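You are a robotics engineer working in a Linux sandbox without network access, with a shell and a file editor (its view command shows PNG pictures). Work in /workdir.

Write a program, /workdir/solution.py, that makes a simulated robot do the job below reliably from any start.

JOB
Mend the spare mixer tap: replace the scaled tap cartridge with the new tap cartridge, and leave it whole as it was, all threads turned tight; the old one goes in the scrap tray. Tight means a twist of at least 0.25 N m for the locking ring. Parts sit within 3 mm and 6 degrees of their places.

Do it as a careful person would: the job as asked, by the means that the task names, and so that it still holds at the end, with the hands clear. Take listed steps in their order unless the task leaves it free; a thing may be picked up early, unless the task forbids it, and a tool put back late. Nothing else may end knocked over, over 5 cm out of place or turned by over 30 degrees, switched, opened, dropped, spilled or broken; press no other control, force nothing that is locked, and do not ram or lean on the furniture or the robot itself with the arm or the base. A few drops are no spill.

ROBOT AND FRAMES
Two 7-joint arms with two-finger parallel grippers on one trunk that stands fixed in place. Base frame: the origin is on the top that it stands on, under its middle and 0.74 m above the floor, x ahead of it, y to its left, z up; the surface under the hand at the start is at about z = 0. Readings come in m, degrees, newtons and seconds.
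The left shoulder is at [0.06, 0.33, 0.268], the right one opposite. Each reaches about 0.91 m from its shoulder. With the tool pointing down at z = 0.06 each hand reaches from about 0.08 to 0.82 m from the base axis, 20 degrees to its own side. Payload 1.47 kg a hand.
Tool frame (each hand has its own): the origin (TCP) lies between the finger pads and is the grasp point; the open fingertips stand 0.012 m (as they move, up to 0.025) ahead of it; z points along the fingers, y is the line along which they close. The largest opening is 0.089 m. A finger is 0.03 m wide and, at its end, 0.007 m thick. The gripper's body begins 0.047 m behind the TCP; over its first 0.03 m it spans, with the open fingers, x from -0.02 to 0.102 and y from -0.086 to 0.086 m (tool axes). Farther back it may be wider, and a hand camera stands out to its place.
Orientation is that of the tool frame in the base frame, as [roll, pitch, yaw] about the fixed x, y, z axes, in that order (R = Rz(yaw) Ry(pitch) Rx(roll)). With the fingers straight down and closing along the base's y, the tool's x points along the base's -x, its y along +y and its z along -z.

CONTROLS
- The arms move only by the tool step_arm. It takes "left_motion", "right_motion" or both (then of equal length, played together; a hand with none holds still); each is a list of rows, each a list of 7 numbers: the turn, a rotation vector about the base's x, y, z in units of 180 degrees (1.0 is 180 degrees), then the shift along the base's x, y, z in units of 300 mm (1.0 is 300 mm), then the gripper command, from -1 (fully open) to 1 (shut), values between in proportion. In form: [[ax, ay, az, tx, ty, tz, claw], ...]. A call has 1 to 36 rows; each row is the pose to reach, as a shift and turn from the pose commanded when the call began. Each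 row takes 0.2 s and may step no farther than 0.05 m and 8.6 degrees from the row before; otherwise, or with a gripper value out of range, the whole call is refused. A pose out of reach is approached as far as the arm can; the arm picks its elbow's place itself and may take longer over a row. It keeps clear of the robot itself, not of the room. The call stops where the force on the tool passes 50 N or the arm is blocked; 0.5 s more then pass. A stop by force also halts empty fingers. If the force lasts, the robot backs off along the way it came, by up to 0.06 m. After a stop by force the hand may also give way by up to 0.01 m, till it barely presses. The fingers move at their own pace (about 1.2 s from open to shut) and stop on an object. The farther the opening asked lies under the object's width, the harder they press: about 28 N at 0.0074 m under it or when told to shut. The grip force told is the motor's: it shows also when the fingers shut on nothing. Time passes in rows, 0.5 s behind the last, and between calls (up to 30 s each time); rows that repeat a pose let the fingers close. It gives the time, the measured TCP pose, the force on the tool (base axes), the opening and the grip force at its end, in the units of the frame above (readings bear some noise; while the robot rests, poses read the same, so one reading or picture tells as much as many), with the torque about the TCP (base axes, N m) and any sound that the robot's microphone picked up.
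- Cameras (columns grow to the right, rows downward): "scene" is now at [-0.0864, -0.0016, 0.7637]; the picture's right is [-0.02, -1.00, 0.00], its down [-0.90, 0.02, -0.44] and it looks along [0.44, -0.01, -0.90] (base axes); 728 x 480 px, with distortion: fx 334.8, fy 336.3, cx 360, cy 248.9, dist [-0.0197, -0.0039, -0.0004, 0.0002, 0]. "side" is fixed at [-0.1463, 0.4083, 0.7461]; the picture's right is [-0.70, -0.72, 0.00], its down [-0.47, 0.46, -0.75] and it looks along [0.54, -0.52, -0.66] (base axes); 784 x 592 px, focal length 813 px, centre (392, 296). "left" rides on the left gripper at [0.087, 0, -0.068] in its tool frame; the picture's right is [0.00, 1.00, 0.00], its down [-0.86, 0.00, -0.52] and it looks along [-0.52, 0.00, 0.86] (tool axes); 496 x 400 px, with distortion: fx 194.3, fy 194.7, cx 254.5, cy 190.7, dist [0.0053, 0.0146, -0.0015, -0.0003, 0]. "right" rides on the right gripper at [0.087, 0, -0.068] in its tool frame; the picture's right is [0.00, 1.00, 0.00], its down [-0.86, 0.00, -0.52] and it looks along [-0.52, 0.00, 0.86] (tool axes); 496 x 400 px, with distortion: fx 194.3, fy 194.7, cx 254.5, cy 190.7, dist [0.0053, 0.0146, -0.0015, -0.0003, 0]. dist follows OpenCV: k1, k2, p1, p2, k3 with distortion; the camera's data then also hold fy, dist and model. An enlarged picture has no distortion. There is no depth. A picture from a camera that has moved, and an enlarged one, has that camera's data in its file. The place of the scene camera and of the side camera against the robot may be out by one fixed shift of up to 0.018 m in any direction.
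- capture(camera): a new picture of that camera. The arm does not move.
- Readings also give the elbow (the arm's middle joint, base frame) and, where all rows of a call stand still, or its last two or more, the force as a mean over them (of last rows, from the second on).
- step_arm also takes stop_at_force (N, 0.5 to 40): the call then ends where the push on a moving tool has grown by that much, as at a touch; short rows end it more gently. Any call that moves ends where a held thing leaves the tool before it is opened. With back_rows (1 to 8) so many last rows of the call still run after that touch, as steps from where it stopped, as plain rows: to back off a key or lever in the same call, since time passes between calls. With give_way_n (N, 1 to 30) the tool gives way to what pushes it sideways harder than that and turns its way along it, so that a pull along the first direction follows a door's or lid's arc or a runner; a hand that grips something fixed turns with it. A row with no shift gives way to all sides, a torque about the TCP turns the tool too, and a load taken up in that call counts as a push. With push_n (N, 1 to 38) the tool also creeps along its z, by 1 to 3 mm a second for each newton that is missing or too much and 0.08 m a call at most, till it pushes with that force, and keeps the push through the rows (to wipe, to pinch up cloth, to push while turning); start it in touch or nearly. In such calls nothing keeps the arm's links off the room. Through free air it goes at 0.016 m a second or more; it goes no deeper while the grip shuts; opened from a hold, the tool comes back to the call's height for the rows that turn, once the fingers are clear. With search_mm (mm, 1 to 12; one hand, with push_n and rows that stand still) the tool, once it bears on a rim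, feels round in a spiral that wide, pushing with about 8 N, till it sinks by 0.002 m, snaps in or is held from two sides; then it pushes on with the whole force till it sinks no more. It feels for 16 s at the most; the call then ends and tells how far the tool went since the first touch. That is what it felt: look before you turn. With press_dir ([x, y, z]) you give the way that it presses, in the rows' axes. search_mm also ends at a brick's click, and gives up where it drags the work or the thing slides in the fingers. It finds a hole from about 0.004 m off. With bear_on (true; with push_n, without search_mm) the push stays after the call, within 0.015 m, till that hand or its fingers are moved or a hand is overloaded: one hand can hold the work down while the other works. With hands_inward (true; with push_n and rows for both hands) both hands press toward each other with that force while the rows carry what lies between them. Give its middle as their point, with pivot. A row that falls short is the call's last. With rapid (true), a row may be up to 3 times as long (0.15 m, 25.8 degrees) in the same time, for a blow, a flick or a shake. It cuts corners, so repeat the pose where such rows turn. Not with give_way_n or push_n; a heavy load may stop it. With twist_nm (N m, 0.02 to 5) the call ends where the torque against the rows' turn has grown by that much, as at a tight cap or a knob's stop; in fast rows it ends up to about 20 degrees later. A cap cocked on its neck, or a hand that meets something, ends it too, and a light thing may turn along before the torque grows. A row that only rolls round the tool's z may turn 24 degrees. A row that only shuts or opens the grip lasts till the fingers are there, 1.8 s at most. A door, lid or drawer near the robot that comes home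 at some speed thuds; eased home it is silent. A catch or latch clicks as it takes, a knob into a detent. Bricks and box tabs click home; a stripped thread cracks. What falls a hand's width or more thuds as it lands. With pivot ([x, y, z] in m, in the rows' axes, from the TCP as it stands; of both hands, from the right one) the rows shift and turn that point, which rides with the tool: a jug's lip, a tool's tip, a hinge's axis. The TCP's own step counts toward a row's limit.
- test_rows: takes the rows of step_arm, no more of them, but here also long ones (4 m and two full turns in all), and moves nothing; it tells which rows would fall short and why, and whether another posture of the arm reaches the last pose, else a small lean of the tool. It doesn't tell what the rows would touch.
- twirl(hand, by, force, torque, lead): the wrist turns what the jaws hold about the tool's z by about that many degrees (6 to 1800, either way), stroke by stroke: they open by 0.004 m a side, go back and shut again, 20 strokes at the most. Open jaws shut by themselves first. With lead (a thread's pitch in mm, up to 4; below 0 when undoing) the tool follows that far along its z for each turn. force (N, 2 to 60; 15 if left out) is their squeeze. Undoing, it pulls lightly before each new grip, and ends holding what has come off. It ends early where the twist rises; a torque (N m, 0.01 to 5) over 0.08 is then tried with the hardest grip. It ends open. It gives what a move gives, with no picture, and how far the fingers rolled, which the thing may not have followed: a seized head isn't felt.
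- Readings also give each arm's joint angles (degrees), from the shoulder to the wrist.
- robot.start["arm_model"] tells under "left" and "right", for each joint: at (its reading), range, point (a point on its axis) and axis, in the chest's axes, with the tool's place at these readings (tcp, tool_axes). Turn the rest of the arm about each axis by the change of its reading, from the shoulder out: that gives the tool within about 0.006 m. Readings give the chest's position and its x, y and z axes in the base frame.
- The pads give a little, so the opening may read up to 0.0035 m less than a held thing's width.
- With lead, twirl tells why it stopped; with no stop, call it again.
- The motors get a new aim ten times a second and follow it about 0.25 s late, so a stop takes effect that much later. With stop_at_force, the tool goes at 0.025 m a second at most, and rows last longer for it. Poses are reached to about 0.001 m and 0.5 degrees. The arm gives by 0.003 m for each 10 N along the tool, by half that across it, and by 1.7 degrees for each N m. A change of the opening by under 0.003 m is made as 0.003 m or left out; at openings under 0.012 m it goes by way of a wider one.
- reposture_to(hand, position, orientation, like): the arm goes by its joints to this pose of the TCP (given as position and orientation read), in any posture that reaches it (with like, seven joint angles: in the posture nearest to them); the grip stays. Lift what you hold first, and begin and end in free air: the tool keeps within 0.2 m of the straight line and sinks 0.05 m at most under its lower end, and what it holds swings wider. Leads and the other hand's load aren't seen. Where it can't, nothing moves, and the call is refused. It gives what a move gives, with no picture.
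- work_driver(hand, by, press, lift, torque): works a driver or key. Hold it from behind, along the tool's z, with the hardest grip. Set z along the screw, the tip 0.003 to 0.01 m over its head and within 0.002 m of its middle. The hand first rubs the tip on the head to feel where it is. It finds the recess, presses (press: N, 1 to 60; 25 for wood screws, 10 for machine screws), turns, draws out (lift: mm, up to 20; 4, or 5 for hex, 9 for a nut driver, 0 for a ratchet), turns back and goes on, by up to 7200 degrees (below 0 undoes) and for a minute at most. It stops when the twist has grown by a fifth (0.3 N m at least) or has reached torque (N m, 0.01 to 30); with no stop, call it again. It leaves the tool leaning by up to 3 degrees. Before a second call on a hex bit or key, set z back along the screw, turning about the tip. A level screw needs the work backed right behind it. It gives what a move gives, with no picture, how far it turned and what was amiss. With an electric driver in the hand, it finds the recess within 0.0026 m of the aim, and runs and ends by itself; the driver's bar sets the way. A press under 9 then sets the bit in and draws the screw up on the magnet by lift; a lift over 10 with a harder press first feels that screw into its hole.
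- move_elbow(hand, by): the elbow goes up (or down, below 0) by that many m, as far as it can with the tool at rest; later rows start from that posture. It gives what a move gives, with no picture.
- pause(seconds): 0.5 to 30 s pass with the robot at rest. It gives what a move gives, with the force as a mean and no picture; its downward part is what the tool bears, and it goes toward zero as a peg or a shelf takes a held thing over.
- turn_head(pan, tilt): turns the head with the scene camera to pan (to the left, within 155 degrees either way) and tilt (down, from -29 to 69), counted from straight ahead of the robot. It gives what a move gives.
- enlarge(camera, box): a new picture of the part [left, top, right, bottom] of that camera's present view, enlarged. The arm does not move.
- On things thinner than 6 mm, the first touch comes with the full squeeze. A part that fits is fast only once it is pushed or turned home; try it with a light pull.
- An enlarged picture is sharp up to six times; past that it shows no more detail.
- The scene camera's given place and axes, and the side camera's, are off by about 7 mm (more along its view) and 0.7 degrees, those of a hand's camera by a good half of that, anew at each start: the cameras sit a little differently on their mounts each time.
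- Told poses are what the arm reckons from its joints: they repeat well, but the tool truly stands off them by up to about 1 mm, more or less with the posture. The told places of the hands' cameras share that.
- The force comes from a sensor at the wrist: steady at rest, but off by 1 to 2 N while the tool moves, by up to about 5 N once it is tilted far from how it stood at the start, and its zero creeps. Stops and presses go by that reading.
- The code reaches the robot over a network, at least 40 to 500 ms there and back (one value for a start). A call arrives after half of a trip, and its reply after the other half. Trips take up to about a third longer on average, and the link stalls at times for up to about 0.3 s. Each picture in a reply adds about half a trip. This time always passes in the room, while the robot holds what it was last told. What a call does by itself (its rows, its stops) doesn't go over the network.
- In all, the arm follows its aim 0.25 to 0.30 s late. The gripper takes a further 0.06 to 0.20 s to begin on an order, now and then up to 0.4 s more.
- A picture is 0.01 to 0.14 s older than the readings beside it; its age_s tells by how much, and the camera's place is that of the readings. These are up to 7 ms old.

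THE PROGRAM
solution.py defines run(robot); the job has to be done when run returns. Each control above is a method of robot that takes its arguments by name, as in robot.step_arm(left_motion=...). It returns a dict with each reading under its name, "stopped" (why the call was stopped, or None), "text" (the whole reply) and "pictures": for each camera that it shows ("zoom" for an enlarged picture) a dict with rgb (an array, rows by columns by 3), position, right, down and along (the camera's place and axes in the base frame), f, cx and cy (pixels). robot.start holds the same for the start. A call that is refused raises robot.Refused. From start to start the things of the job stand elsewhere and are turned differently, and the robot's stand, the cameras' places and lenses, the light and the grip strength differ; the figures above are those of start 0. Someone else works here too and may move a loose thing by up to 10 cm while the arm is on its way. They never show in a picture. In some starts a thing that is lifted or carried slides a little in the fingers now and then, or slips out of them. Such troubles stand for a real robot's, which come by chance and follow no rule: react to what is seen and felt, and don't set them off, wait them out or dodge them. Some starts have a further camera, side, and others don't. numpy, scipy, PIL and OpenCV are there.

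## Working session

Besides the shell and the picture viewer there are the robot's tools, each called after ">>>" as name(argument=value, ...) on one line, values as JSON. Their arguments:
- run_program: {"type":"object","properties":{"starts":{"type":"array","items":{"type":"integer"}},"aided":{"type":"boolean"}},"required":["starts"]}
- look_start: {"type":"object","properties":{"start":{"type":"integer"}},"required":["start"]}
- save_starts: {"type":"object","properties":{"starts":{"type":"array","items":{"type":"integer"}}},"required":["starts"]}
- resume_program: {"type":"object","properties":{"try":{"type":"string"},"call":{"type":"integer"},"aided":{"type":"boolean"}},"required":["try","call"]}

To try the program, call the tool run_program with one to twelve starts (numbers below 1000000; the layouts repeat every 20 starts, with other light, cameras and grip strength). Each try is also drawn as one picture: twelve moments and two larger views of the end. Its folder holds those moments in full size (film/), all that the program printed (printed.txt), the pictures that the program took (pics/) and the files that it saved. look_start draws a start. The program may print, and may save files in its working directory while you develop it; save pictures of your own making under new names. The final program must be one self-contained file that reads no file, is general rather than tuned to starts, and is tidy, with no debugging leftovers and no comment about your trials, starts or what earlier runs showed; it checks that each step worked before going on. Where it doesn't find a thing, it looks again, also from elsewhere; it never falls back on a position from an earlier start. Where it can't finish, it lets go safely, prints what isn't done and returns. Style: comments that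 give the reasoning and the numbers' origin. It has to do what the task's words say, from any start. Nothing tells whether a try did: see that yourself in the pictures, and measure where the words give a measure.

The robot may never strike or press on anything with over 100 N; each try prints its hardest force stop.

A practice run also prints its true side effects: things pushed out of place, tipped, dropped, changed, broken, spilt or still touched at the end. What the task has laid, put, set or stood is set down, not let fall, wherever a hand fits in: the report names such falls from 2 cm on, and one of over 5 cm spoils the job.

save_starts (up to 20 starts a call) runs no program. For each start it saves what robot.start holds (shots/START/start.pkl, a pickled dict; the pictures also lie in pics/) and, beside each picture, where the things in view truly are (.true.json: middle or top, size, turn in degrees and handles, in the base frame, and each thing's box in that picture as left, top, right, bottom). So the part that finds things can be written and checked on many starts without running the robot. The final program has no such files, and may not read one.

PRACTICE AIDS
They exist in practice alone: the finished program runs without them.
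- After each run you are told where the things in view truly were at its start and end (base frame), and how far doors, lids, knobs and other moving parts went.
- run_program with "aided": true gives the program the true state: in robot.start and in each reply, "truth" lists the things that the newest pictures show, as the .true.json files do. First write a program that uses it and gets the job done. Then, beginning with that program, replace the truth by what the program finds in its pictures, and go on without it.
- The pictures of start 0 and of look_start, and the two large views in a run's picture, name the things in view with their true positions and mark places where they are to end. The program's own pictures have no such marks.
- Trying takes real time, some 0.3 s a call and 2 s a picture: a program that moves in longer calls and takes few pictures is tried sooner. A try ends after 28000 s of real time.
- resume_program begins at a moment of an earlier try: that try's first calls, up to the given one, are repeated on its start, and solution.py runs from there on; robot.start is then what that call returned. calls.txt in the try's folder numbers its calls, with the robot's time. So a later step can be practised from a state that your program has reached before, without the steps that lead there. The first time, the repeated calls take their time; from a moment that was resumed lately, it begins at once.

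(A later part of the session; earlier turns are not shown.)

```bash
cd /workdir/dev/v3; cat p5_scene.py p6_scout.py
```

```text
# --------------------------------------------------------------------- scene

TRAVEL = 0.25           # TCP height at which a held part clears the tap
STAND_OFF = 0.065       # a part is looked at from this far behind its grip


class Scene:
    """What is known to be where."""

    def __init__(self):
        self.tap = None                             # pose of the tap
        self.fitted = [OLD, RING, DOME, HANDLE]     # the parts that sit square on it, from the bottom up
        self.loose = {}                             # part -> pose, of those that stand or lie about
        self.around = {POSTS: upright()}            # shape -> pose, of trays and leaflet
        self.arms = []

    def things(self, *but):
        """(shape, pose) of all things, hands and carried parts but those named."""
        things = [(shape, pose) for shape, pose in self.around.items() if shape not in but]
        things += [(part.shape, pose) for part, pose in self.loose.items() if part not in but]
        if self.tap and "tap" not in but:
            things.append((tap_shape([part for part in self.fitted if part not in but]), self.tap))
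        for arm in self.arms:
            if arm not in but:
                things.append((hand_shape(arm.gap), arm.pose))
                if arm.held and arm.held not in but:
                    things.append((arm.held.shape, arm.held_pose))
        return things

    def floor(self, places):
        """Height of what a thing would stand on at these places."""
        heights = np.zeros(np.shape(places)[:-1])
        for tray in (PARTS_TRAY, SCRAP_TRAY):
            if tray in self.around:
                inside = np.abs(self.around[tray].inverse()(places)[..., :2]).max(-1) < 0.1
                heights = np.where(inside, TRAY_FLOOR, heights)
        if self.tap:
            local = self.tap.inverse()(places)
            inside = (np.abs(local[..., 0] - 0.03) < 0.09) & (np.abs(local[..., 1]) < 0.06)
            heights = np.where(inside, BLOCK_TOP, heights)
        return heights

    def grounded(self, places):
        return places + UP * (self.floor(places) - places[..., 2])[..., None]

    def headroom(self, grip):
        """How far the hand stays above the floor in a grip."""
        points = grip.pose(hand_points(grip.width))
        return (points[:, 2] - self.floor(points)).min()

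    def could_lie(self, part, pose):
        """Whether a part in this pose rests on the floor, and is not sunk into the leaflet or the tap."""
        points = pose(part.shape.skin())
        inner = (points + points.mean(0)) / 2
        if LEAFLET in self.around and LEAFLET.touches(self.around[LEAFLET].inverse()(inner), 0):
            return False
        return (apart(inner, self.tap.pos).min() > 0.02 and (inner[:, 2] - self.floor(inner)).min() > -0.004
                and (points[:, 2] - self.floor(points)).min() < 0.012)

    def lies_on_tap(self, part):
        """Whether a loose part has come to rest on top of the tap."""
        return part in self.loose and self.loose[part](part.shape.middle)[2] > 0.11

    def in_scrap(self, part):
        middle = self.around[SCRAP_TRAY].inverse()(self.loose[part](part.shape.middle))
        return np.abs(middle[:2]).max() < 0.085 and middle[2] < 0.05


class Room:
    """How near points come to some things. Each thing counts as solid down to the table, so a
    hand that is clear at some pose is clear all the way up from there."""

    CELL, CORNER, COUNT = 0.0025, np.array([-0.2, -0.7]), np.array([440, 600])
    SPREADS = np.arange(12) * CELL

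    def __init__(self, things):
        tops = np.full(self.COUNT, -1, np.float32)
        for shape, pose in things:
            points = pose(shape.skin())
            np.maximum.at(tops, self.cells(points), points[:, 2])
        # The map of heights, with the things grown sideways by one cell after another.
        self.tops = np.array([cv2.dilate(tops, cv2.getStructuringElement(cv2.MORPH_ELLIPSE, (2 * k + 3,) * 2))
                              for k in range(len(self.SPREADS))])

    def cells(self, points):
        return tuple(np.clip(np.rint((points[:, :2] - self.CORNER) / self.CELL).astype(int), 0, self.COUNT - 1).T)

    def clearance(self, points):
        """Heights are known better than places, so they are given 2 mm."""
        x, y = self.cells(points)
        near = points[:, 2] - self.tops[-1, x, y] < 0.03
        above = points[near, 2] - self.tops[:, x[near], y[near]] + 0.002
        return np.maximum(above, self.SPREADS[:, None]).min(initial=0.03)


class Arm(Hand):
    """A hand that minds the things around it and the part that it carries."""

    def __init__(self, rig, name, scene):
        super().__init__(rig, name)
        self.scene = scene
        self.grip = None        # the grip last taken
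        self.in_hand = None     # the gripped part's pose in the tool frame
        self.held = None        # the part, while it is carried
        scene.arms.append(self)

    @property
    def held_pose(self):
        return self.pose @ self.in_hand

    @property
    def gripping(self):
        """The pads give, so the gap may read up to 3.5 mm under the part's width."""
        return bool(self.grip) and self.asked_gap == 0 and abs(self.gap - self.grip.width) < 0.004

    def check_hold(self):
        if self.held and not self.gripping:
            raise Mishap(f"the {self.held.name} left the fingers")

    def points(self, pose, width):
        """Points on the forearm, the hand and what it carries, were the tool at this pose."""
        points = [self.forearm(pose), pose(hand_points(width))]
        return np.vstack(points + [(pose @ self.in_hand)(self.held.shape.skin(0.01))] if self.held else points)

    def steer(self, pose, **how):
        """Move where the hand should meet nothing."""
        stopped = self.go(pose, **how)
        self.check_hold()
        if stopped:
            raise Mishap(f"the {self.name} hand met something on its way")
        if length(self.pose.pos - pose.pos) > 0.01:
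            raise Mishap(f"the {self.name} arm fell short")

    def rise(self, height=TRAVEL):
        if self.pose.pos[2] < height - 0.005:
            self.steer(self.pose.raised_to(height), step=0.015 if self.held else 0.03)

    def cross(self, poses, gap=None):
        """Go straight up, then across to above the first pose, at the lowest height that clears all.

        Nothing moves unless the arm can go on from there through the poses; tells whether it can.
        """
        room, width = Room(self.scene.things(self)), max(self.gap, gap or 0)
        for height in np.arange(TRAVEL, 0.38, 0.04):
            start, end = self.pose.raised_to(height), poses[0].raised_to(height)
            if min(room.clearance(self.points(way, width)) for way in self.route(start, end, 30)) > 0.014:
                break
        if not self.reaches([start, *self.route(start, end, 6), *poses]):
            return False
        self.rise(height)
        for way in self.route(start, end):
            self.steer(way, gap=gap)
        return True

    def travel(self, pose, gap=None):
        if not self.cross([pose], gap):
            raise Mishap(f"the {self.name} arm cannot go where it should")
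        if not self.pose.is_near(pose, 0.002, 0.5):
            self.steer(pose, step=0.025)

    def choose(self, grips, room, back=0.0):
        """Take the cheapest of these grips that is clear and in reach, and go above the pose that
        lies so far back from it. None if there is none.

        Clearance takes long to reckon, so it is added to a grip's cost only once that is the lowest.
        """
        queue = [(grip.cost + self.strain(grip.pose), False, index) for index, grip in enumerate(grips)]
        queue, refused = sorted(entry for entry in queue if entry[0] < np.inf), []
        while queue and len(refused) < 12:
            cost, reckoned, index = heapq.heappop(queue)
            pose, width = grips[index][:2]
            if any(pose.is_near(other, 0.03, 25) for other in refused):
                continue
            if not reckoned:
                clear = min(room.clearance(self.points(pose.back(share * STAND_OFF), width)) for share in (0, 0.4, 1))
                if clear > 0.0035:
                    heapq.heappush(queue, (cost + 20 * max(0, 0.025 - clear), True, index))
            elif self.cross([pose.back(back), pose], None if self.held else min(width + SLACK, OPEN)):
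                return grips[index]
            else:
                refused.append(pose)
        return None

    def hover(self, point, height, roll=0):
        """Bring the hand over a point, or near that; tells whether the arm could."""
        azimuth = self.azimuth(point)
        out = np.clip(apart(point, self.shoulder), 0.25, 0.62)
        pose = Pose(pointing_down(azimuth + roll), at(self.shoulder + heading(azimuth) * out, height))
        if self.held is HANDLE:     # its lever hides what lies straight below
            pose = pose.shifted(0.09 * pose.rot[:, 1] * np.sign(pose.rot[:, 1] @ (self.shoulder - pose.pos)))
        if not self.cross([pose]):
            return False
        if Room(self.scene.things(self)).clearance(self.points(pose, self.gap)) < 0.01:
            pose = self.pose
        self.steer(pose, step=0.025, rest=1)      # at rest, as a picture is a little older than its pose
        return True

    def park(self):
        """Out to the side, above the leaflet's top and out of the scene camera's way."""
        place = np.array([0.33, 0.45 * self.side, 0.36])
        pose = Pose(pointing_down(self.azimuth(place) - 110 * self.side), place)
        if not self.pose.is_near(pose, 0.01, 3):
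            start = self.pose.raised_to(0.33)
            for way in [start, *self.route(start, pose)]:
                self.steer(way)

    def close_on(self, part, pose, grip):
        """Come in round a part from the stand-off, feeling for anything in the way, and grip."""
        self.grip = grip
        self.settle(grip.pose.back(STAND_OFF))
        self.steer(grip.pose, step=0.005, stop_at_force=6)
        self.settle(grip.pose)
        self.tare()
        self.move(gap=0)
        if not self.gripping:
            raise Mishap(f"the fingers missed the {part.name}")
        self.in_hand = self.pose.inverse() @ pose

    def let_go(self):
        """Take the load off, open, and draw back along the fingers."""
        self.load(0)
        self.held = None
        self.move(gap=min(max(self.gap, self.grip.width) + SLACK, OPEN))
        self.steer(self.pose.back(STAND_OFF), step=0.02, rest=1)

    def get_clear(self):
        """After a mishap: keep a part that is still carried, let go of all else, and go up."""
        if not self.gripping or self.held in self.scene.fitted:
            self.held = None
        if self.grip and not self.held:
            if self.asked_gap == 0:
                self.let_go()
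            elif self.pose.is_near(self.grip.pose, STAND_OFF, 10):
                self.go(self.pose.back(STAND_OFF), step=0.02)
        self.rise()


# ------------------------------------------------------------------- looking

class Scout:
    """Finds and measures things, and notes them in the scene."""

    def __init__(self, rig, scene, left, clear_view):
        self.rig, self.scene, self.left, self.clear_view = rig, scene, left, clear_view
        self.eyes = Eyes(rig, left)

    def screens(self, *but):
        """All that may hide the things named from a camera."""
        left = self.left
        screens = self.scene.things(left, *but) + [(hand_shape(left.gap, camera=False), left.pose)]
        return screens + [(left.held.shape, left.held_pose)] if left.held and left.held not in but else screens

    def zoom(self, point, size, *but):
        return self.eyes.zoom("left", point, size, self.screens(*but))

    # ---- finding

    def overview(self, pan, *but):
        self.clear_view()
        if length(np.subtract(self.rig.readings["head pan, tilt"], (pan, 62))) > 1:
            self.rig.call("turn_head", pan=pan, tilt=62)
        return self.eyes.look("scene", self.screens(*but))

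    def outlooks(self, thing, near, step):
        """Wide views with the places to try in them: from over the place where a thing was last
        known, then from the head, then from over the whole table."""
        for roll in () if near is None else (-100, 100, 0):
            if self.left.hover(near, 0.3, roll):
                yield self.eyes.look("left", self.screens(thing)), grid(at(near, 0), 0.17, step)
        table = grid(np.array([0.4, 0.05, 0]), 0.6, step)
        for pan in (0, 25, -25):
            yield self.overview(pan, thing), table[np.abs(table[:, 0] - 0.4) < 0.35]
        for y, roll in itertools.product((0.35, 0.1, -0.15), (-100, 100)):
            middle = np.array([0.35, y, 0])
            if self.left.hover(middle, 0.33, roll):
                yield self.eyes.look("left", self.screens(thing)), grid(middle, 0.27, step)

    def seek(self, thing, shapes, stances, near, least, step):
        """Pose of a standing thing, which may have any of these shapes; None if it is not found.

        What a wide view suggests counts only once an enlarged view bears it out.
        """
        yaw = 5 * (len(stances) > 1)
        for view, places in self.outlooks(thing, near, step):
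            places = self.scene.grounded(places) if thing is NEW else places
            hints = [(match, shape) for shape in shapes
                     for match in view.search(shape, stances, places, step, sliding(step / 2, yaw), 0.0015, 8)]
            for hint, shape in sorted(hints, key=lambda entry: -entry[0].score)[:3]:
                if hint.score > 0.12:
                    size = max(1.3 * shape.extent, 0.12)
                    close = self.eyes.zoom(view.name, hint.pose(shape.middle), size, self.screens(thing))
                    match = close.refine(shape, hint.pose, sliding(0.002, yaw / 2), 0.002, size / 250)
                    if match.score > least:
                        return match.pose
        return None

    def find_tap(self, unsure=None):
        """Find the tap wherever it stands; the part named may be off it, on it, or halfway on."""
        tap, rest = self.scene.tap, [part for part in self.scene.fitted if part is not unsure]
        shapes = [tap_shape(rest)]
        if unsure:
            shapes += [tap_shape(rest).add(unsure.shape, z) for z in (unsure.seat, (unsure.seat + unsure.entry) / 2)]
        if tap:
            pose = self.seek("tap", shapes, yaws(tap.yaw - 40, tap.yaw + 41, 10), tap.pos, 0.25, 0.006)
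        else:
            pose = self.seek("tap", shapes, yaws(0, 360, 10), None, 0.25, 0.012)
        if not pose:
            raise Failed("the tap was not found")
        self.scene.tap = pose

    def examine(self, part, spot):
        """Match of a part that lies near a spot in any attitude, as it may lean on something."""
        scene, shape = self.scene, part.shape
        view = self.zoom(spot, max(0.13, 1.5 * shape.extent), part)
        matches = view.search(shape, part.stances(np.arange(0, 360, 22.5), (-20, 0, 20)),
                              scene.grounded(grid(spot, 0.024, 0.004)), 0.004, tumbling(0.002, 8), keep=8)
        match = next((match for match in matches if match.pose and scene.could_lie(part, match.pose)), NO_MATCH)
        # Plainly standing or lying, if that fits about as well: then the floor tells the height.
        off = (match.pose.tilt + 45) % 90 - 45 if match.pose else 45
        if abs(off) < 8 and (part.is_round or match.pose.tilt < 45):
            rot = turn(heading(bearing(match.pose.rot[:, 2]) - 90), off) @ match.pose.rot
            plain = view.refine(shape, shape.resting(rot).shifted(scene.grounded(match.pose(shape.middle))),
                                sliding(0.002, 3), 0.002, 0.0003)
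            if plain.score > 0.85 * match.score:
                return plain
        return match

    def examine_tap(self, part):
        """Match of a part on top of the tap, and whether it sits square there."""
        view, axis = self.measure_tap(without=part), self.scene.tap.pos
        square = self.match_on_axis(view, part)
        places = np.vstack([grid(at(axis, z), 0.012, 0.004) for z in np.arange(part.seat, part.entry + 0.03, 0.004)])
        middle = UP * part.height / 2
        stances = [Pose(stance.rot, middle - stance.rot @ middle)
                   for stance in part.stances((0, 15, 30, 45, -15, -30), (-20, 0, 20))]
        askew = view.search(part.shape, stances, places, 0.004, tumbling(0.002, 6), keep=8)[0]
        return (square, True) if square.score > 0.75 * askew.score else (askew, False)

    def find_part(self, part, near):
        """Find a part that has fallen or been moved, on the tap or anywhere about.

        A match counts at once if it is a sure one. A fair one counts when three views have shown
        nothing better.
        """
        scene, on_tap, square, sure = self.scene, NO_MATCH, False, 0.5
        scene.loose.pop(part, None)
        if part in scene.fitted or apart(near, scene.tap.pos) < 0.1:
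            self.find_tap(unsure=part)
            scene.fitted = [other for other in scene.fitted if other is not part]
            self.left.hover(scene.tap.pos, TRAVEL, self.left.roll(self.left.pose))
            on_tap, square = self.examine_tap(part)
        best, outlooks = on_tap, self.outlooks(part, near, 0.006)
        for count in itertools.count():
            if best.score > (sure if count < 3 else 0.36):
                break
            view, places = next(outlooks, (None, None))
            if not view:
                raise Failed(f"the {part.name} was not found")
            hints = view.search(part.shape, part.stances((0, 90, 180, 270)), scene.grounded(places), 0.006,
                                sliding(0.003, 5), 0.0015, 16)
            spots = []
            for hint in hints:
                if best.score <= sure and len(spots) < 4 and hint.score > 0.1 and scene.could_lie(part, hint.pose):
                    spot = hint.pose(part.shape.middle)
                    if all(apart(spot, other) > 0.02 for other in spots):
                        spots.append(spot)
                        if view.name == "left" or self.left.hover(spot, 0.3):
                            best = max(best, self.examine(part, spot), key=lambda match: match.score)
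        if square and best is on_tap:
            scene.fitted.append(part)
        else:
            scene.loose[part] = best.pose

    # ---- measuring from where the hand is

    def measure_tap(self, without=None):
        """Measure the tap's axis. Gives the view."""
        tap = self.scene.tap
        view = self.zoom(at(tap.pos, 0.14), 0.13, "tap")
        if without:
            view.screens.append((without.shape, tap.shifted(UP * without.seat)))
        shape = tap_shape([part for part in self.scene.fitted if part is not without])
        match = view.search(shape, [Pose(tap.rot)], grid(tap.pos, 0.01, 0.002), 0.002, sliding(0.001))[0]
        if match.score < 0.22:
            raise Mishap("the tap is not where it was")
        self.scene.tap = match.pose
        return view

    def measure_spout(self):
        """Measure which way the tap points, from the long edges of its block and spout."""
        tap = self.scene.tap
        view = self.zoom(tap(np.array([0.03, 0, 0.08])), 0.25, "tap")
        match = view.refine(tap_shape(self.scene.fitted), tap, sliding(0.001, 3), 0.002, 0.0007)
        if match.score < 0.25:
            raise Mishap("the tap is not where it was")
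        self.scene.tap = Pose(match.pose.rot, tap.pos)

    def match_on_axis(self, view, part):
        """Match of a part that sits square on the tap's axis, at whatever height."""
        tap, view.screens = self.scene.tap, self.screens(part)
        places = tap.pos + UP * np.arange(part.seat - 0.002, part.entry + 0.003, 0.001)[:, None]
        moves, stances = [(UP * 0.001, STILL)], [Pose(tap.rot)]
        if not part.is_round:
            moves, stances = moves + [(STILL, UP * 5)], yaws(tap.yaw, tap.yaw + 360, 10)
        return view.search(part.shape, stances, places, 0.002, moves)[0]

    def measure_on_tap(self, part):
        """Measure the tap and its top part, and give the part's pose."""
        match = self.match_on_axis(self.measure_tap(without=part), part)
        if match.score < 0.3:
            raise Mishap(f"the {part.name} is not on the tap")
        return match.pose

    def measure_loose(self, part):
        """Measure a loose part, and give its pose."""
        pose = self.scene.loose[part]
        view = self.zoom(pose(part.shape.middle), 0.12, part)
        turns = not part.is_round or 10 < pose.tilt < 170
        stances = [upright(yaw=yaw) @ Pose(pose.rot) for yaw in (range(-20, 21, 10) if turns else (0,))]
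        if pose.plain:
            moves = sliding(0.0012, 5 * turns)
        else:
            moves = tumbling(0.0012, 4, pose.rot.T[:2 if part.is_round else 3])
        match = view.search(part.shape, stances, grid(pose.pos, 0.02, 0.0025), 0.0025, moves)[0]
        if match.score < 0.33:
            raise Mishap(f"the {part.name} is not where it was")
        self.scene.loose[part] = match.pose
        return match.pose

    def measure_in_hand(self):
        """See how the carried part sits in the left hand: it may slide and tip between the pads."""
        part, tool, pose = self.left.held, self.left.pose, self.left.held_pose
        (x, y, z), middle = tool.rot.T, UP * part.height / 2
        view = self.zoom(pose(part.shape.middle), 0.11, part)
        rots = [turn(y, tip) @ pose.rot for tip in (0, -10, 10, -20, 20)]
        places = np.array([pose(middle) + (x * a + z * b) * MM for a in range(-8, 9, 2) for b in range(-12, 15, 2)])
        moves = [(x * MM, STILL), (y * MM / 2, STILL), (z * MM, STILL), (STILL, y * 3)]
        moves += [(STILL, pose.rot[:, 2] * 3)] * (not part.is_round)
        matches = view.search(part.shape, [Pose(rot, -rot @ middle) for rot in rots], places, 0.002, moves)
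        matches.append(view.refine(part.shape, pose, moves, 0.001, 0.0003))
        # A large tip is unlikely, and has to fit clearly better.
        match = max(matches, key=lambda match: match.score and match.score - 0.005 * length(pose.turn_to(match.pose)))
        if match.score < 0.27:
            raise Mishap(f"the {part.name} does not sit in the fingers as it should")
        # Less than this is within the measurement's own error, and the grip is the better guide.
        if not match.pose.is_near(pose, 1.5 * MM, 1.8):
            centred = match.pose.shifted(y * ((pose(middle) - match.pose(middle)) @ y))
            self.left.in_hand = tool.inverse() @ centred
        return self.left.held_pose

    def measure_tray(self, tray):
        """Measure a tray; look for it if it is not there."""
        pose, view = self.scene.around[tray], self.eyes.look("left", self.screens(tray))
        match = view.search(tray, yaws(pose.yaw - 8, pose.yaw + 9, 4), grid(pose.pos, 0.03, 0.005), 0.005,
                            sliding(0.003, 2), 0.0015, 2)[0]
        pose = match.pose if match.score > 0.45 else self.seek(tray, [tray], yaws(0, 90, 8), pose.pos, 0.4, 0.012)
        if not pose:
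            raise Failed("a tray was not found again")
        self.scene.around[tray] = pose

    # ---- the first look round

    def survey(self):
        scene = self.scene
        for shape, stances in ((LEAFLET, yaws(-150, -29, 5)), (PARTS_TRAY, yaws(0, 90, 8)),
                               (SCRAP_TRAY, yaws(0, 90, 8))):
            pose = self.seek(shape, [shape], stances, None, 0.35, 0.018)
            if pose:
                scene.around[shape] = pose
        if SCRAP_TRAY not in scene.around:
            raise Failed("the scrap tray was not found")
        self.find_tap()
        pose = self.seek(NEW, [NEW.shape], [upright()], None, 0.35, 0.006)
        if not pose:
            raise Failed("the new cartridge was not found")
        scene.loose[NEW] = pose

    def map_bench(self):
        """Places to stand things on, and how far each is from where the table's own colour ends."""
        scene, view = self.scene, self.overview(0)
        places = grid(np.array([0.35, 0.25, 0]), 0.5, 0.01).reshape(101, 101, 3)
        hues, floor = view.sample(view.hues(), places), scene.floor(places)
        bare = view.shows(places.reshape(-1, 3)).reshape(101, 101) & (floor == 0)
        wood = length(hues - np.median(hues[bare & (apart(places, scene.tap.pos) < 0.2)], axis=0)) < 0.13
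        table = ndimage.binary_closing(wood | ~bare & view.covers(places), iterations=2)
        margins = ndimage.distance_transform_edt(table, 0.01)
        fit = (margins > 0.06) & (wood & bare | (floor == TRAY_FLOOR))
        return places[fit], margins[fit]

    def calibrate(self):
        """Look at the handle from five sides and heights: that gives the hand camera's true pose
        and the tap's. The head camera is out by up to 2 cm, so the rest is measured anew too."""
        scene, left, sightings, wides = self.scene, self.left, [], []
        for roll, height in ((-130, 0.33), (-130, 0.235), (-45, 0.27), (45, 0.33), (130, 0.33)):
            left.travel(Pose(pointing_down(left.azimuth(scene.tap.pos) + roll), at(scene.tap.pos, height)), OPEN)
            left.move(rest=2)
            handle, reach = scene.tap.shifted(UP * HANDLE.seat), 0.015 if sightings else 0.04
            view = self.zoom(handle(UP * HANDLE.height), 0.06 + 2 * reach, "tap")
            match = view.search(HANDLE.shape, yaws(handle.yaw - 8, handle.yaw + 9, 8), grid(handle.pos, reach, 0.003),
                                0.003, sliding(0.0015, 4, 0.004), 0.0002)[0]
            if match.score < 0.4:
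                raise Mishap("the tap is not where it was")
            if not sightings:
                scene.tap = upright(at(match.pose.pos, 0), match.pose.yaw)
            sightings.append((view, match.pose))
            if height > 0.3:
                wides.append((self.eyes.look("left"), left.pose))
        scene.tap, misfit = self.eyes.calibrate(sightings)
        if misfit > 0.7 * MM:
            raise Mishap("the views of the tap do not agree")
        for thing in [shape for shape in scene.around if shape is not POSTS] + [NEW]:
            poses, shape = (scene.loose, NEW.shape) if thing is NEW else (scene.around, thing)
            best = Match(poses[thing], 0.35)
            for view, tool in wides:
                view.camera = tool @ self.eyes.mount @ self.eyes.fix
                view.screens = scene.things(left, thing) + [(hand_shape(OPEN, camera=False), tool)]
                match = view.search(shape, [Pose(best.pose.rot)], grid(poses[thing].pos, 0.03, 0.005), 0.005,
                                    sliding(0.003, 0 if thing is NEW else 2), 0.0015, 2)[0]
                best = max(best, match, key=lambda entry: entry.score)
            poses[thing] = best.pose
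```

```bash
cd /workdir/dev/v3; sed -n 1,290p p7_job.py
```

```text
# ----------------------------------------------------------------------- job

THREAD = 0.006          # length of the ring's thread; its pitch is 1.5 mm
STROKE = 240            # of the wrist's 350 degrees; turns the ring 1 mm along its thread
MEETING = np.array([0.35, 0, 0.37])     # where level hands can meet, with their cameras above all things


class Job:
    def __init__(self, robot):
        self.rig, self.scene = Rig(robot), Scene()
        self.left, self.right = Arm(self.rig, "left", self.scene), Arm(self.rig, "right", self.scene)
        self.scout = Scout(self.rig, self.scene, self.left, self.clear_view)
        self.way_out = []       # the right hand's way back from the spout
        self.bench = None       # places to stand things on, and their distances from the table's edge

    def clear_view(self):
        self.let_tap_go()
        self.left.park()
        self.right.park()

    def look_round(self):
        self.scout.survey()
        self.bench = self.scout.map_bench()

    # ---- holding the tap

    def hold_tap(self):
        """Grip the spout from its end, leaning out of the left hand's way.

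        The tap stands loose and weighs less than the pull that its parts need. The spout climbs
        at 12 degrees; 66 mm from the tap's axis its middle is 87 mm high and 22.8 mm thick.
        """
        if self.way_out:
            return
        left, right, axis, spout = self.left, self.right, self.scene.tap.pos, self.scene.tap.yaw
        outward, sideways = heading(spout), heading(spout + 90)
        # The left hand watches from behind the tap, in case that is moved meanwhile.
        watches = [Pose(pointing_down(spout + off), at(axis - 0.19 * outward, 0.3)) for off in (180, 130)]
        left.travel(watches[0] if abs(left.roll(watches[0])) < 150 else watches[1])
        start = Pose(pointing_down(min(spout + 10, -70)), np.array([0.36, -0.2, 0.36]))
        for way in right.route(right.pose, start):
            right.steer(way, gap=0.045)
        room = Room(self.scene.things("tap", right))
        leans = [(46, 26), (46, 35), (45, 45), (42, 60), (39, 60)]
        inward = [(46, -35), (46, -25)]     # toward the robot: better for a spout that points ahead
        for tilt, side in inward + leans if spout > -65 else leans + inward:
            rot = turn(turn(sideways, -12) @ outward, -side) @ turn(sideways, tilt) @ pointing_down(spout)
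            grip = Pose(rot, at(axis, 0.087) + 0.066 * outward).back(0.008)
            before = grip.back(0.05)
            away = UP + 0.35 * outward + sideways * np.sign(side) * max(0, abs(side) - 28) / 55
            way = [before.shifted(0.16 * away), before.shifted(0.08 * away), before, grip]
            if (min(room.clearance(pose(hand_points(0.027))) for pose in way) > 0.0035
                    and right.reaches(way + [grip.shifted(-0.008 * UP)])):
                break
        else:
            raise Failed("the right hand cannot reach the spout")
        self.way_out = [way[0]]
        try:
            right.steer(way[0])
            self.scout.measure_spout()
            self.way_out = [before, way[0]]
            right.steer(before, step=0.025)
            right.steer(grip, step=0.005, stop_at_force=6)
            right.settle(grip)
            right.tare()
            right.move(gap=0)
            if abs(right.gap - 0.0228) > 0.004:
                raise Mishap("the right hand missed the spout")
        except Mishap:
            self.let_tap_go()
            raise

    def let_tap_go(self):
        if self.way_out:
            if self.right.asked_gap == 0:
                self.right.load(0)
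                self.right.move(gap=0.045)
            for pose in self.way_out:
                self.right.go(pose, step=0.02)
            self.way_out = []
            self.right.park()

    # ---- picking up and setting down

    def grip_on_tap(self, part, roll=None):
        """Grip the top part on the tap. Gives how far it sits above its seat."""
        left, seat = self.left, self.scene.tap.shifted(UP * part.seat)
        grips = part.square_grips if roll is None else [part.square_grip(left.azimuth(seat.pos) + roll - seat.yaw)]
        grips = [grip.moved(seat, 0.0005 * length(left.pose.turn_to(seat @ grip.pose))) for grip in grips]
        grip = left.choose(grips, Room(self.scene.things("tap", left, self.right)))
        if not grip:
            raise Mishap(f"the hand cannot get at the {part.name} on the tap")
        left.steer(grip.pose.raised_to(TRAVEL), rest=1)
        seen = self.scout.measure_on_tap(part)
        proud = seen.pos[2] - part.seat
        proud *= proud > 1.5 * MM       # less is the measurement's error
        pose = Pose(seen.rot, at(seen.pos, part.seat + proud))
        grip = grip.moved(pose @ seat.inverse())
        left.steer(grip.pose.back(STAND_OFF))
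        left.close_on(part, pose, grip)
        return proud

    def grips_on(self, part):
        """The grips on a loose part that come from above and keep the fingers off the floor."""
        pose, grips = self.scene.loose[part], []
        for grip in part.square_grips + part.other_grips:
            cost = 0.004 * length((pose @ grip.pose).lean)
            if part is HANDLE and grip.use == FITTING:      # the wrist must turn the lever over the spout later
                roll = abs(self.left.roll(self.scene.tap @ grip.pose))
                cost += 0.0005 * roll + 2 * (roll > 150)
            grips.append(grip.moved(pose, cost))
        return [grip for grip in grips if length(grip.pose.lean) < 62 and self.scene.headroom(grip) > MM]

    def nudge(self, part):
        """Push a part 5 cm out into the open, with the fingertips shut and 8 mm over the floor."""
        scene, skin = self.scene, self.scene.loose[part](part.shape.skin())
        middle, others = scene.loose[part](UP * part.height / 2), Room(scene.things(part, *scene.arms))
        pushes, strokes = [], {}
        for way, aside in itertools.product(RADIAL, (0, 0.008, -0.008)):
            if others.clearance(np.linspace(middle, middle + 0.05 * way, 10)) > 0.004:
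                behind = middle + way * (((skin - middle) @ way).min() - 0.025) + np.cross(UP, way) * aside
                start = at(behind, scene.floor(np.array([middle, behind, middle + 0.03 * way])).max() + 0.008)
                cost = 10 * abs(aside) - 20 * others.clearance(skin + 0.05 * way + 0.01 * UP)
                for azimuth, lean in itertools.product(range(0, 360, 90), [STILL] + RADIAL[::6] + [2.5 * LEFT]):
                    rot = upright(yaw=bearing(way)).rot @ turn(lean, 10) @ pointing_down(azimuth)
                    tool = Pose(rot, start).back(fingertips(0))
                    if all(others.clearance(tool(hand_points(0)) + far * way) > 0.003 for far in (0.075, 0.04, 0)):
                        pushes.append(Grip(tool, 0, CARRYING, cost + 0.1 * length(lean)))
                        strokes[tool] = 0.075 * way
        for arm in scene.arms:
            push = arm.choose(pushes, Room(scene.things(arm)), STAND_OFF)
            if push:
                arm.steer(push.pose.back(STAND_OFF), step=0.025, gap=0.001)
                arm.steer(push.pose, step=0.005, stop_at_force=5)
                arm.move(strokes[push.pose], step=0.004, stop_at_force=5)
                arm.go(arm.pose.shifted(-0.1 * strokes[push.pose]))
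                arm.steer(arm.pose.back(STAND_OFF), step=0.02)
                return

    def pick_up(self, part):
        """Grip a loose part and lift it: with the left hand if that can, and squarely if there is room."""
        scene, pose = self.scene, self.scene.loose[part]
        on_tap = scene.lies_on_tap(part)
        if on_tap:
            self.hold_tap()     # the part may be jammed there
        else:
            self.let_tap_go()
        grips = self.grips_on(part)
        for arm in scene.arms[:1] if on_tap else scene.arms:
            grip = arm.choose(grips, Room(scene.things(part, arm)), STAND_OFF)
            if grip:
                break
            arm.park()
        else:
            if not on_tap:
                self.nudge(part)
            raise Mishap(f"the {part.name} lay where no hand could grip it")
        arm.steer(grip.pose.back(STAND_OFF), step=0.025, rest=1)
        seen = self.scout.measure_loose(part) if arm is self.left else pose
        if not seen.is_near(pose, 0.012, 20):
            self.pick_up(part)      # what was clear there need not be clear here
            return
        grip = grip.moved(seen @ pose.inverse())
        arm.close_on(part, seen, grip.moved(upright(UP * max(0, MM - scene.headroom(grip)))))
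        if on_tap:
            self.pull(part)
        arm.held = part
        del scene.loose[part]
        arm.rise()

    def set_down(self, arm, places, costs, checked=True):
        """Stand the carried part at the best of these places, and see that it stands. If the grip
        allows no better, the part is laid as it lay."""
        scene, part, watched = self.scene, arm.held, checked and arm is self.left
        if watched:
            self.scout.measure_in_hand()
        stance = part.shape.resting((arm.grip.pose @ arm.in_hand).rot) if arm.grip.use == CARRYING else upright()
        tools = [turned @ stance @ arm.in_hand.inverse() for turned in yaws(0, 360, 30)]
        grip = arm.choose([arm.grip._replace(pose=tool.shifted(place), cost=cost) for tool in tools
                           for place, cost in zip(scene.grounded(places), costs)], Room(scene.things(arm)))
        if not grip:
            raise Mishap(f"there is no room to set the {part.name} down")
        pose = grip.pose @ arm.in_hand
        # A part may have slid a centimetre on the way, so the last 2 cm are felt for.
        arm.steer(grip.pose.shifted(UP * 0.02), step=0.025, rest=2)
        arm.tare()
        touched = arm.move(-UP * 0.036, step=0.002, stop_at_force=3)
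        arm.check_hold()
        off = (self.scout.measure_in_hand() if watched else arm.held_pose).pos[2] - pose.pos[2]
        if checked and (not touched or abs(off) > (0.004 if watched else 0.012)):
            self.bench = [column[apart(self.bench[0], pose.pos) > 0.06] for column in self.bench]
            raise Mishap(f"the {part.name} did not come down on a level top")
        scene.loose[part] = pose
        arm.let_go()
        if watched:
            self.scout.measure_loose(part)
        else:
            arm.park()

    def set_aside(self, arm, checked=True):
        """Set the carried part down near the tap, where the left hand takes it again with ease.

        Places in the parts tray or far from the table's edge are better, as round parts can roll.
        """
        scene, (places, margins) = self.scene, self.bench
        out, from_tap = apart(places, self.left.shoulder), apart(places, scene.tap.pos)
        fit = (out > 0.3) & (out < 0.62) & (places[:, 0] > 0.12) & (from_tap > 0.14)
        if self.way_out:
            fit &= places[:, 1] > scene.tap.pos[1] + 0.05       # the other side is the right arm's
        fit &= apart(places, scene.around[SCRAP_TRAY].pos) > 0.2
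        for pose in scene.loose.values():
            fit &= apart(places, pose.pos) > 0.09
        costs = (from_tap + np.where(scene.floor(places) == TRAY_FLOOR, 0, 0.04 + np.maximum(0, 0.16 - margins)))[fit]
        best = np.argsort(costs)[:900]
        self.set_down(arm, places[fit][best], costs[best], checked)

    def hand_over(self):
        """Pass the carried part to the right hand, which grips it from its top; tells whether it could.

        The hands lean toward each other, and their fingers pass on different sides of the part.
        """
        left, right, part = self.left, self.right, self.left.held

        def taken(pose, grip):
            ahead, across, up = (pose @ grip.pose).rot[:, 2]
            return grip.moved(pose, 3 * (abs(ahead) + max(0, -across) + 3 * max(0, up)))
        self.let_tap_go()
        self.scout.measure_in_hand()
        fingers = left.in_hand.inverse()(hand_points(left.grip.width))
        takes = [grip for grip in part.square_grips + part.other_grips if grip.use != CARRYING and not any(
            hand_shape(grip.width + more).touches(grip.pose.inverse()(fingers), 0.005) for more in (0, SLACK))]
        takes, offers = sorted(takes, key=lambda grip: grip.cost)[:24], []
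        for lean, azimuth in itertools.product((90, 75, 60, 45), range(0, 360, 15)):
            tool = Pose(turn(AHEAD, -lean) @ pointing_down(azimuth), MEETING)
            answers = [taken(tool @ left.in_hand, grip) for grip in takes]
            cost = min((grip.cost + right.strain(grip.pose) for grip in answers), default=np.inf)
            offers.append(left.grip._replace(pose=tool, cost=cost))
        if not left.choose(offers, Room(self.scene.things(left))):
            return False
        left.move(rest=2)
        pose = self.scout.measure_in_hand()
        grip = right.choose([taken(pose, grip) for grip in takes], Room(self.scene.things(left, right)), 0.1)
        if not grip:
            return False
        left.tare()
        right.close_on(part, pose, grip)
        right.held = part
        left.let_go()
        left.park()
        return True

    def fetch(self, part):
        """Get a part squarely into the left hand. One that has fallen over is stood up first."""
        left, right = self.left, self.right
        for _ in range(5):
            if right.held:
                self.set_aside(right)
            if not left.held:
                self.pick_up(part)
            if left.held and left.grip.use == FITTING:
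                return
            if left.held and (left.grip.use == STANDING or not self.hand_over()):
                self.set_aside(left)
        raise Failed(f"the {part.name} could not be stood up")

    # ---- taking the tap apart

    def pull(self, part):
        """Draw a pushed-on part off, with the tap borne down by 22 N against the pull."""
        self.right.load(22)
        start, way = self.left.pose.pos[2], 0.038 if part is OLD else 0.004
        for _ in range(40):
            risen = self.left.pose.pos[2] - start
            if risen > way and self.left.force[2] > -2.5:
                return
            if self.left.force[2] < -42 or not self.left.gripping:
                break
            self.left.yield_and_feed(0.002 if risen < 0.002 else 0.004)
        raise Mishap(f"the {part.name} did not come off")

    def regrip_ring(self, roll, proud):
        """Let go of the ring, roll the wrist back, and grip it again, centred on the tap's axis."""
        grip = Pose(pointing_down(self.left.azimuth(self.scene.tap.pos) + roll),
                    at(self.scene.tap.pos, RING.seat + RING.reach + proud))
        self.left.move(gap=RING.width + 0.012)
        back = self.left.route(self.left.pose, grip, 8)
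        self.left.move(spin=sum(a.turn_to(b)[2] for a, b in zip([self.left.pose] + back, back)) * UP, rate=20)
        self.left.go(grip, rest=1)
```

```bash
cd /workdir/dev/v3; sed -n 290,560p p7_job.py
```

```text
        self.left.go(grip, rest=1)
        self.left.tare()
        self.left.move(gap=0)
        if not self.left.gripping:
            raise Mishap("the fingers missed the locking ring")
        self.left.in_hand = self.left.pose.inverse() @ self.scene.tap.shifted(UP * (RING.seat + proud))

    def unscrew(self, proud):
        """Undo the ring stroke by stroke, until a light tug lifts it."""
        self.right.load(8)
        for stroke in range(10):
            # The first stroke is slower: it has to break the ring loose.
            if self.left.move(UP * MM, UP * STROKE, rate=16 if stroke else 8):
                raise Mishap("the locking ring would not turn")
            proud = min(proud + MM, THREAD)
            if proud > THREAD - 1.5 * MM:
                height = self.left.pose.pos[2]
                self.left.move(UP * 0.0035, rest=2)
                if self.left.pose.pos[2] - height > 0.002 and self.left.force[2] > -4:
                    return
                self.left.move(-UP * 0.0035)
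            self.regrip_ring(-STROKE / 2, proud)
        raise Mishap("the locking ring did not come off")

    def detach(self, part):
        self.hold_tap()
        if part is RING:
            self.unscrew(self.grip_on_tap(part, -STROKE / 2))
        else:
            self.grip_on_tap(part)
            self.pull(part)
        self.left.held = part
        self.scene.fitted.remove(part)
        self.left.rise()

    def take_off(self, part):
        """A part that has slipped and fallen clear of the tap may lie there till it is needed."""
        if part in self.scene.fitted:
            self.detach(part)
        elif self.scene.lies_on_tap(part):
            self.pick_up(part)
        if self.left.held:
            self.set_aside(self.left)

    def scrap(self, part):
        """Stand the old cartridge well inside the scrap tray, and see both there."""
        scene, left = self.scene, self.left
        if part in scene.fitted:
            self.detach(part)
        elif part not in scene.loose or not scene.in_scrap(part):
            self.fetch(part)
        self.let_tap_go()
        if left.held:
            left.hover(scene.around[SCRAP_TRAY].pos, TRAVEL, 90)
            self.scout.measure_tray(SCRAP_TRAY)
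            places = grid(STILL, 0.06, 0.01)
            self.set_down(left, scene.around[SCRAP_TRAY](places), length(places))
        left.hover(scene.loose[part].pos, TRAVEL, left.roll(left.pose))
        self.scout.measure_tray(SCRAP_TRAY)
        if not scene.in_scrap(part):
            raise Mishap("the old cartridge is not in the scrap tray")

    # ---- putting it together

    def bring(self, part):
        """Bring the carried part straight over the tap's axis, just short of touching."""
        yaw = self.scene.tap.yaw
        if part is not HANDLE:      # the ring arrives with the wrist wound up for its first stroke
            azimuth = self.left.azimuth(self.scene.tap.pos) + (STROKE / 2 if part is RING else 0)
            yaw = azimuth - self.left.in_hand.inverse().yaw
        tool = upright(self.scene.tap.pos, yaw) @ self.left.in_hand.inverse()
        # Seen from straight above, the part hides the tap.
        aside = tool.rot[:, 1] * np.sign(tool.rot[:, 1] @ (self.left.shoulder - tool.pos))
        self.left.travel(tool.shifted(0.06 * aside).raised_to(TRAVEL))
        self.left.move(rest=1)
        self.scout.measure_tap()
        if part is HANDLE:
            self.scout.measure_spout()
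            yaw = self.scene.tap.yaw
        self.left.steer((upright(self.scene.tap.pos, yaw) @ self.left.in_hand.inverse()).raised_to(TRAVEL), rest=1)
        self.scout.measure_in_hand()
        tool = upright(at(self.scene.tap.pos, part.entry + 0.004), yaw) @ self.left.in_hand.inverse()
        self.left.settle(tool.raised_to(TRAVEL))
        self.left.steer(tool, step=0.005, stop_at_force=4)
        self.left.move(rest=2)
        self.left.tare()

    def push(self, part, most):
        """Feed the gripped part down, giving way sideways, until it takes this force."""
        for _ in range(50):
            if self.left.yield_and_feed(-0.002) > most:
                return
            self.left.check_hold()
            # By now the pads slide over the part, and the fingertips are about to meet the tap.
            if self.left.pose.pos[2] < part.seat + part.reach - 0.003:
                return

    def start_thread(self):
        """Lower the ring onto its thread. Its hole may catch on the cartridge; a twist frees it."""
        for _ in range(4):
            self.push(RING, 5)
            if self.scout.measure_in_hand().pos[2] < RING.seat + THREAD + 0.003:
                return
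            self.left.move(spin=UP * 15)
            self.left.move(spin=-UP * 15)
            self.left.yield_and_feed(MM)
        raise Mishap("the locking ring did not come down to its thread")

    def screw(self, proud):
        """Run the ring down stroke by stroke, and tighten it."""
        for _ in range(12):
            self.regrip_ring(STROKE / 2, proud)
            # Near the seat it turns slowly, since a stop takes effect a quarter second late.
            pieces = 2 if proud < 2.5 * MM else 1
            for _ in range(pieces):
                if self.left.move(-UP * MM / pieces, -UP * STROKE / pieces, rate=8 / pieces, twist_nm=0.2):
                    if self.tighten():
                        return
                    break
            proud = max(proud - MM, 0)
        raise Mishap("the locking ring did not come tight")

    def tighten(self):
        """Turn on in small steps until the twist is well over the 0.25 N m asked for.

        The pads slip at about 0.5 N m, which spares the thread, and single readings scatter by
        0.2 N m while they do. So several must be high.
        """
        twists = []
        for _ in range(12):
            self.left.move(spin=-UP * 2.5, rest=2)
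            twists.append(self.left.twist)
            self.rig.call("pause", seconds=0.5)
            twists.append(self.left.twist)
            if np.sum(np.array(twists) > 0.42) >= 2:
                return True
        return np.sum(np.array(twists) > 0.3) >= 4

    def press(self, part):
        """Press a part home with the fingertips, which can push harder than the pads can hold.

        On the dome they stand either side of the cartridge. Push fits take up to about 35 N.
        """
        gap = 0.03 if part is DOME else 0.014
        top = Pose(pointing_down(self.left.pose.yaw), at(self.scene.tap.pos, part.seat + part.height + fingertips(gap)))
        self.left.move(gap=gap)
        self.left.settle(top.shifted(UP * 0.03))
        self.left.tare()
        self.left.move(-UP * 0.036, step=0.003, stop_at_force=3)
        heard = len(self.rig.sounds)
        for _ in range(20):
            if self.left.yield_and_feed(-0.0015) > 40 or self.snapped(heard):
                break
        self.left.load(0)
        self.left.move(UP * 0.004)
        self.left.go(top.raised_to(TRAVEL), step=0.02, rest=1)

    def snapped(self, since):
        return any("snap" in sound or "click" in sound for sound in self.rig.sounds[since:])

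    def put_on(self, part):
        """Fit a part, make it fast, and see that it sits at its place."""
        left = self.left
        if part in self.scene.fitted:
            self.let_tap_go()
            self.grip_on_tap(part, STROKE / 2 if part is RING else None)
            left.held = part
        else:
            self.fetch(part)
            self.let_tap_go()
            self.bring(part)
            self.scene.fitted.append(part)
        heard = len(self.rig.sounds)
        if part is RING:
            self.start_thread()
            proud = np.clip(left.held_pose.pos[2] - RING.seat, 0, THREAD)
            left.load(0)
            left.held = None
            self.screw(proud)
        else:
            # The pads slide on the dome at 19 N and on the handle soon after; on the cartridge
            # the fingertips come to bear on its shoulder.
            self.push(part, {NEW: 36, DOME: 14, HANDLE: 20}[part])
        left.let_go()
        if part in (DOME, HANDLE) and not self.snapped(heard):
            self.press(part)
        self.check_seated(part)

    def check_seated(self, part):
        """A part that is off by more than the task allows, less the measurement's error, comes off again."""
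        self.left.steer(self.left.pose.raised_to(TRAVEL), gap=part.width + SLACK, rest=1)
        pose = self.scout.measure_on_tap(part)
        if part is HANDLE:
            self.scout.measure_spout()
        if pose.pos[2] - part.seat > 0.002 or (part is HANDLE and abs(wrap(pose.yaw - self.scene.tap.yaw)) > 4):
            self.detach(part)
            self.set_aside(self.left)
            raise Mishap(f"the {part.name} did not sit at its place")

    # ---- when a step goes wrong

    def regroup(self, part):
        """Get the hands clear, and find out anew where the tap and the part are."""
        scene, left, right = self.scene, self.left, self.right
        self.rig.call("pause", seconds=2)       # what has fallen comes to rest
        last = scene.loose.get(part, (right if right.held else left).pose).pos
        left.get_clear()
        self.let_tap_go()
        right.get_clear()
        right.park()
        if part and not left.held and not right.held:
            self.scout.find_part(part, last)
        else:
            self.scout.find_tap()

    def insist(self, step, part=None):
        """Do a step; after a mishap look again and take it up from where things then are."""
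        for attempt in range(8):
            try:
                if attempt:
                    self.regroup(part)
                return step(part) if part else step()
            except Mishap as mishap:
                reason = mishap
        raise Failed(reason)

    def wind_up(self):
        """Leave nothing in the hands, and both of them clear of the work."""
        def put_away(arm):
            arm.get_clear()
            if arm.held:
                self.set_aside(arm, checked=False)
        actions = [functools.partial(put_away, self.left), self.let_tap_go, self.left.park,
                   functools.partial(put_away, self.right), self.right.park]
        for action in actions:
            try:
                action()
            except (Mishap, Failed, self.rig.robot.Refused) as error:
                print(f"While clearing away: {error}.")

    def steps(self):
        """(what it achieves, action) in order."""
        steps = [("find the things", self.look_round),
                 ("measure the tap", functools.partial(self.insist, self.scout.calibrate))]
        for verb, step, parts in (("take off", self.take_off, (HANDLE, DOME, RING)), ("scrap", self.scrap, (OLD,)),
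                                  ("fit", self.put_on, (NEW, RING, DOME, HANDLE))):
            steps += [(f"{verb} the {part.name}", functools.partial(self.insist, step, part)) for part in parts]
        return steps


def run(robot):
    job = Job(robot)
    steps = job.steps()
    try:
        while steps:
            steps[0][1]()
            steps.pop(0)
    except (Mishap, Failed, robot.Refused) as error:
        print(f"Stopped: {error}. Not done: {'; '.join(name for name, _ in steps)}.")
    job.wind_up()
    if not steps:
        print("The tap has its new cartridge and is whole again; the old one is in the scrap tray.")
```

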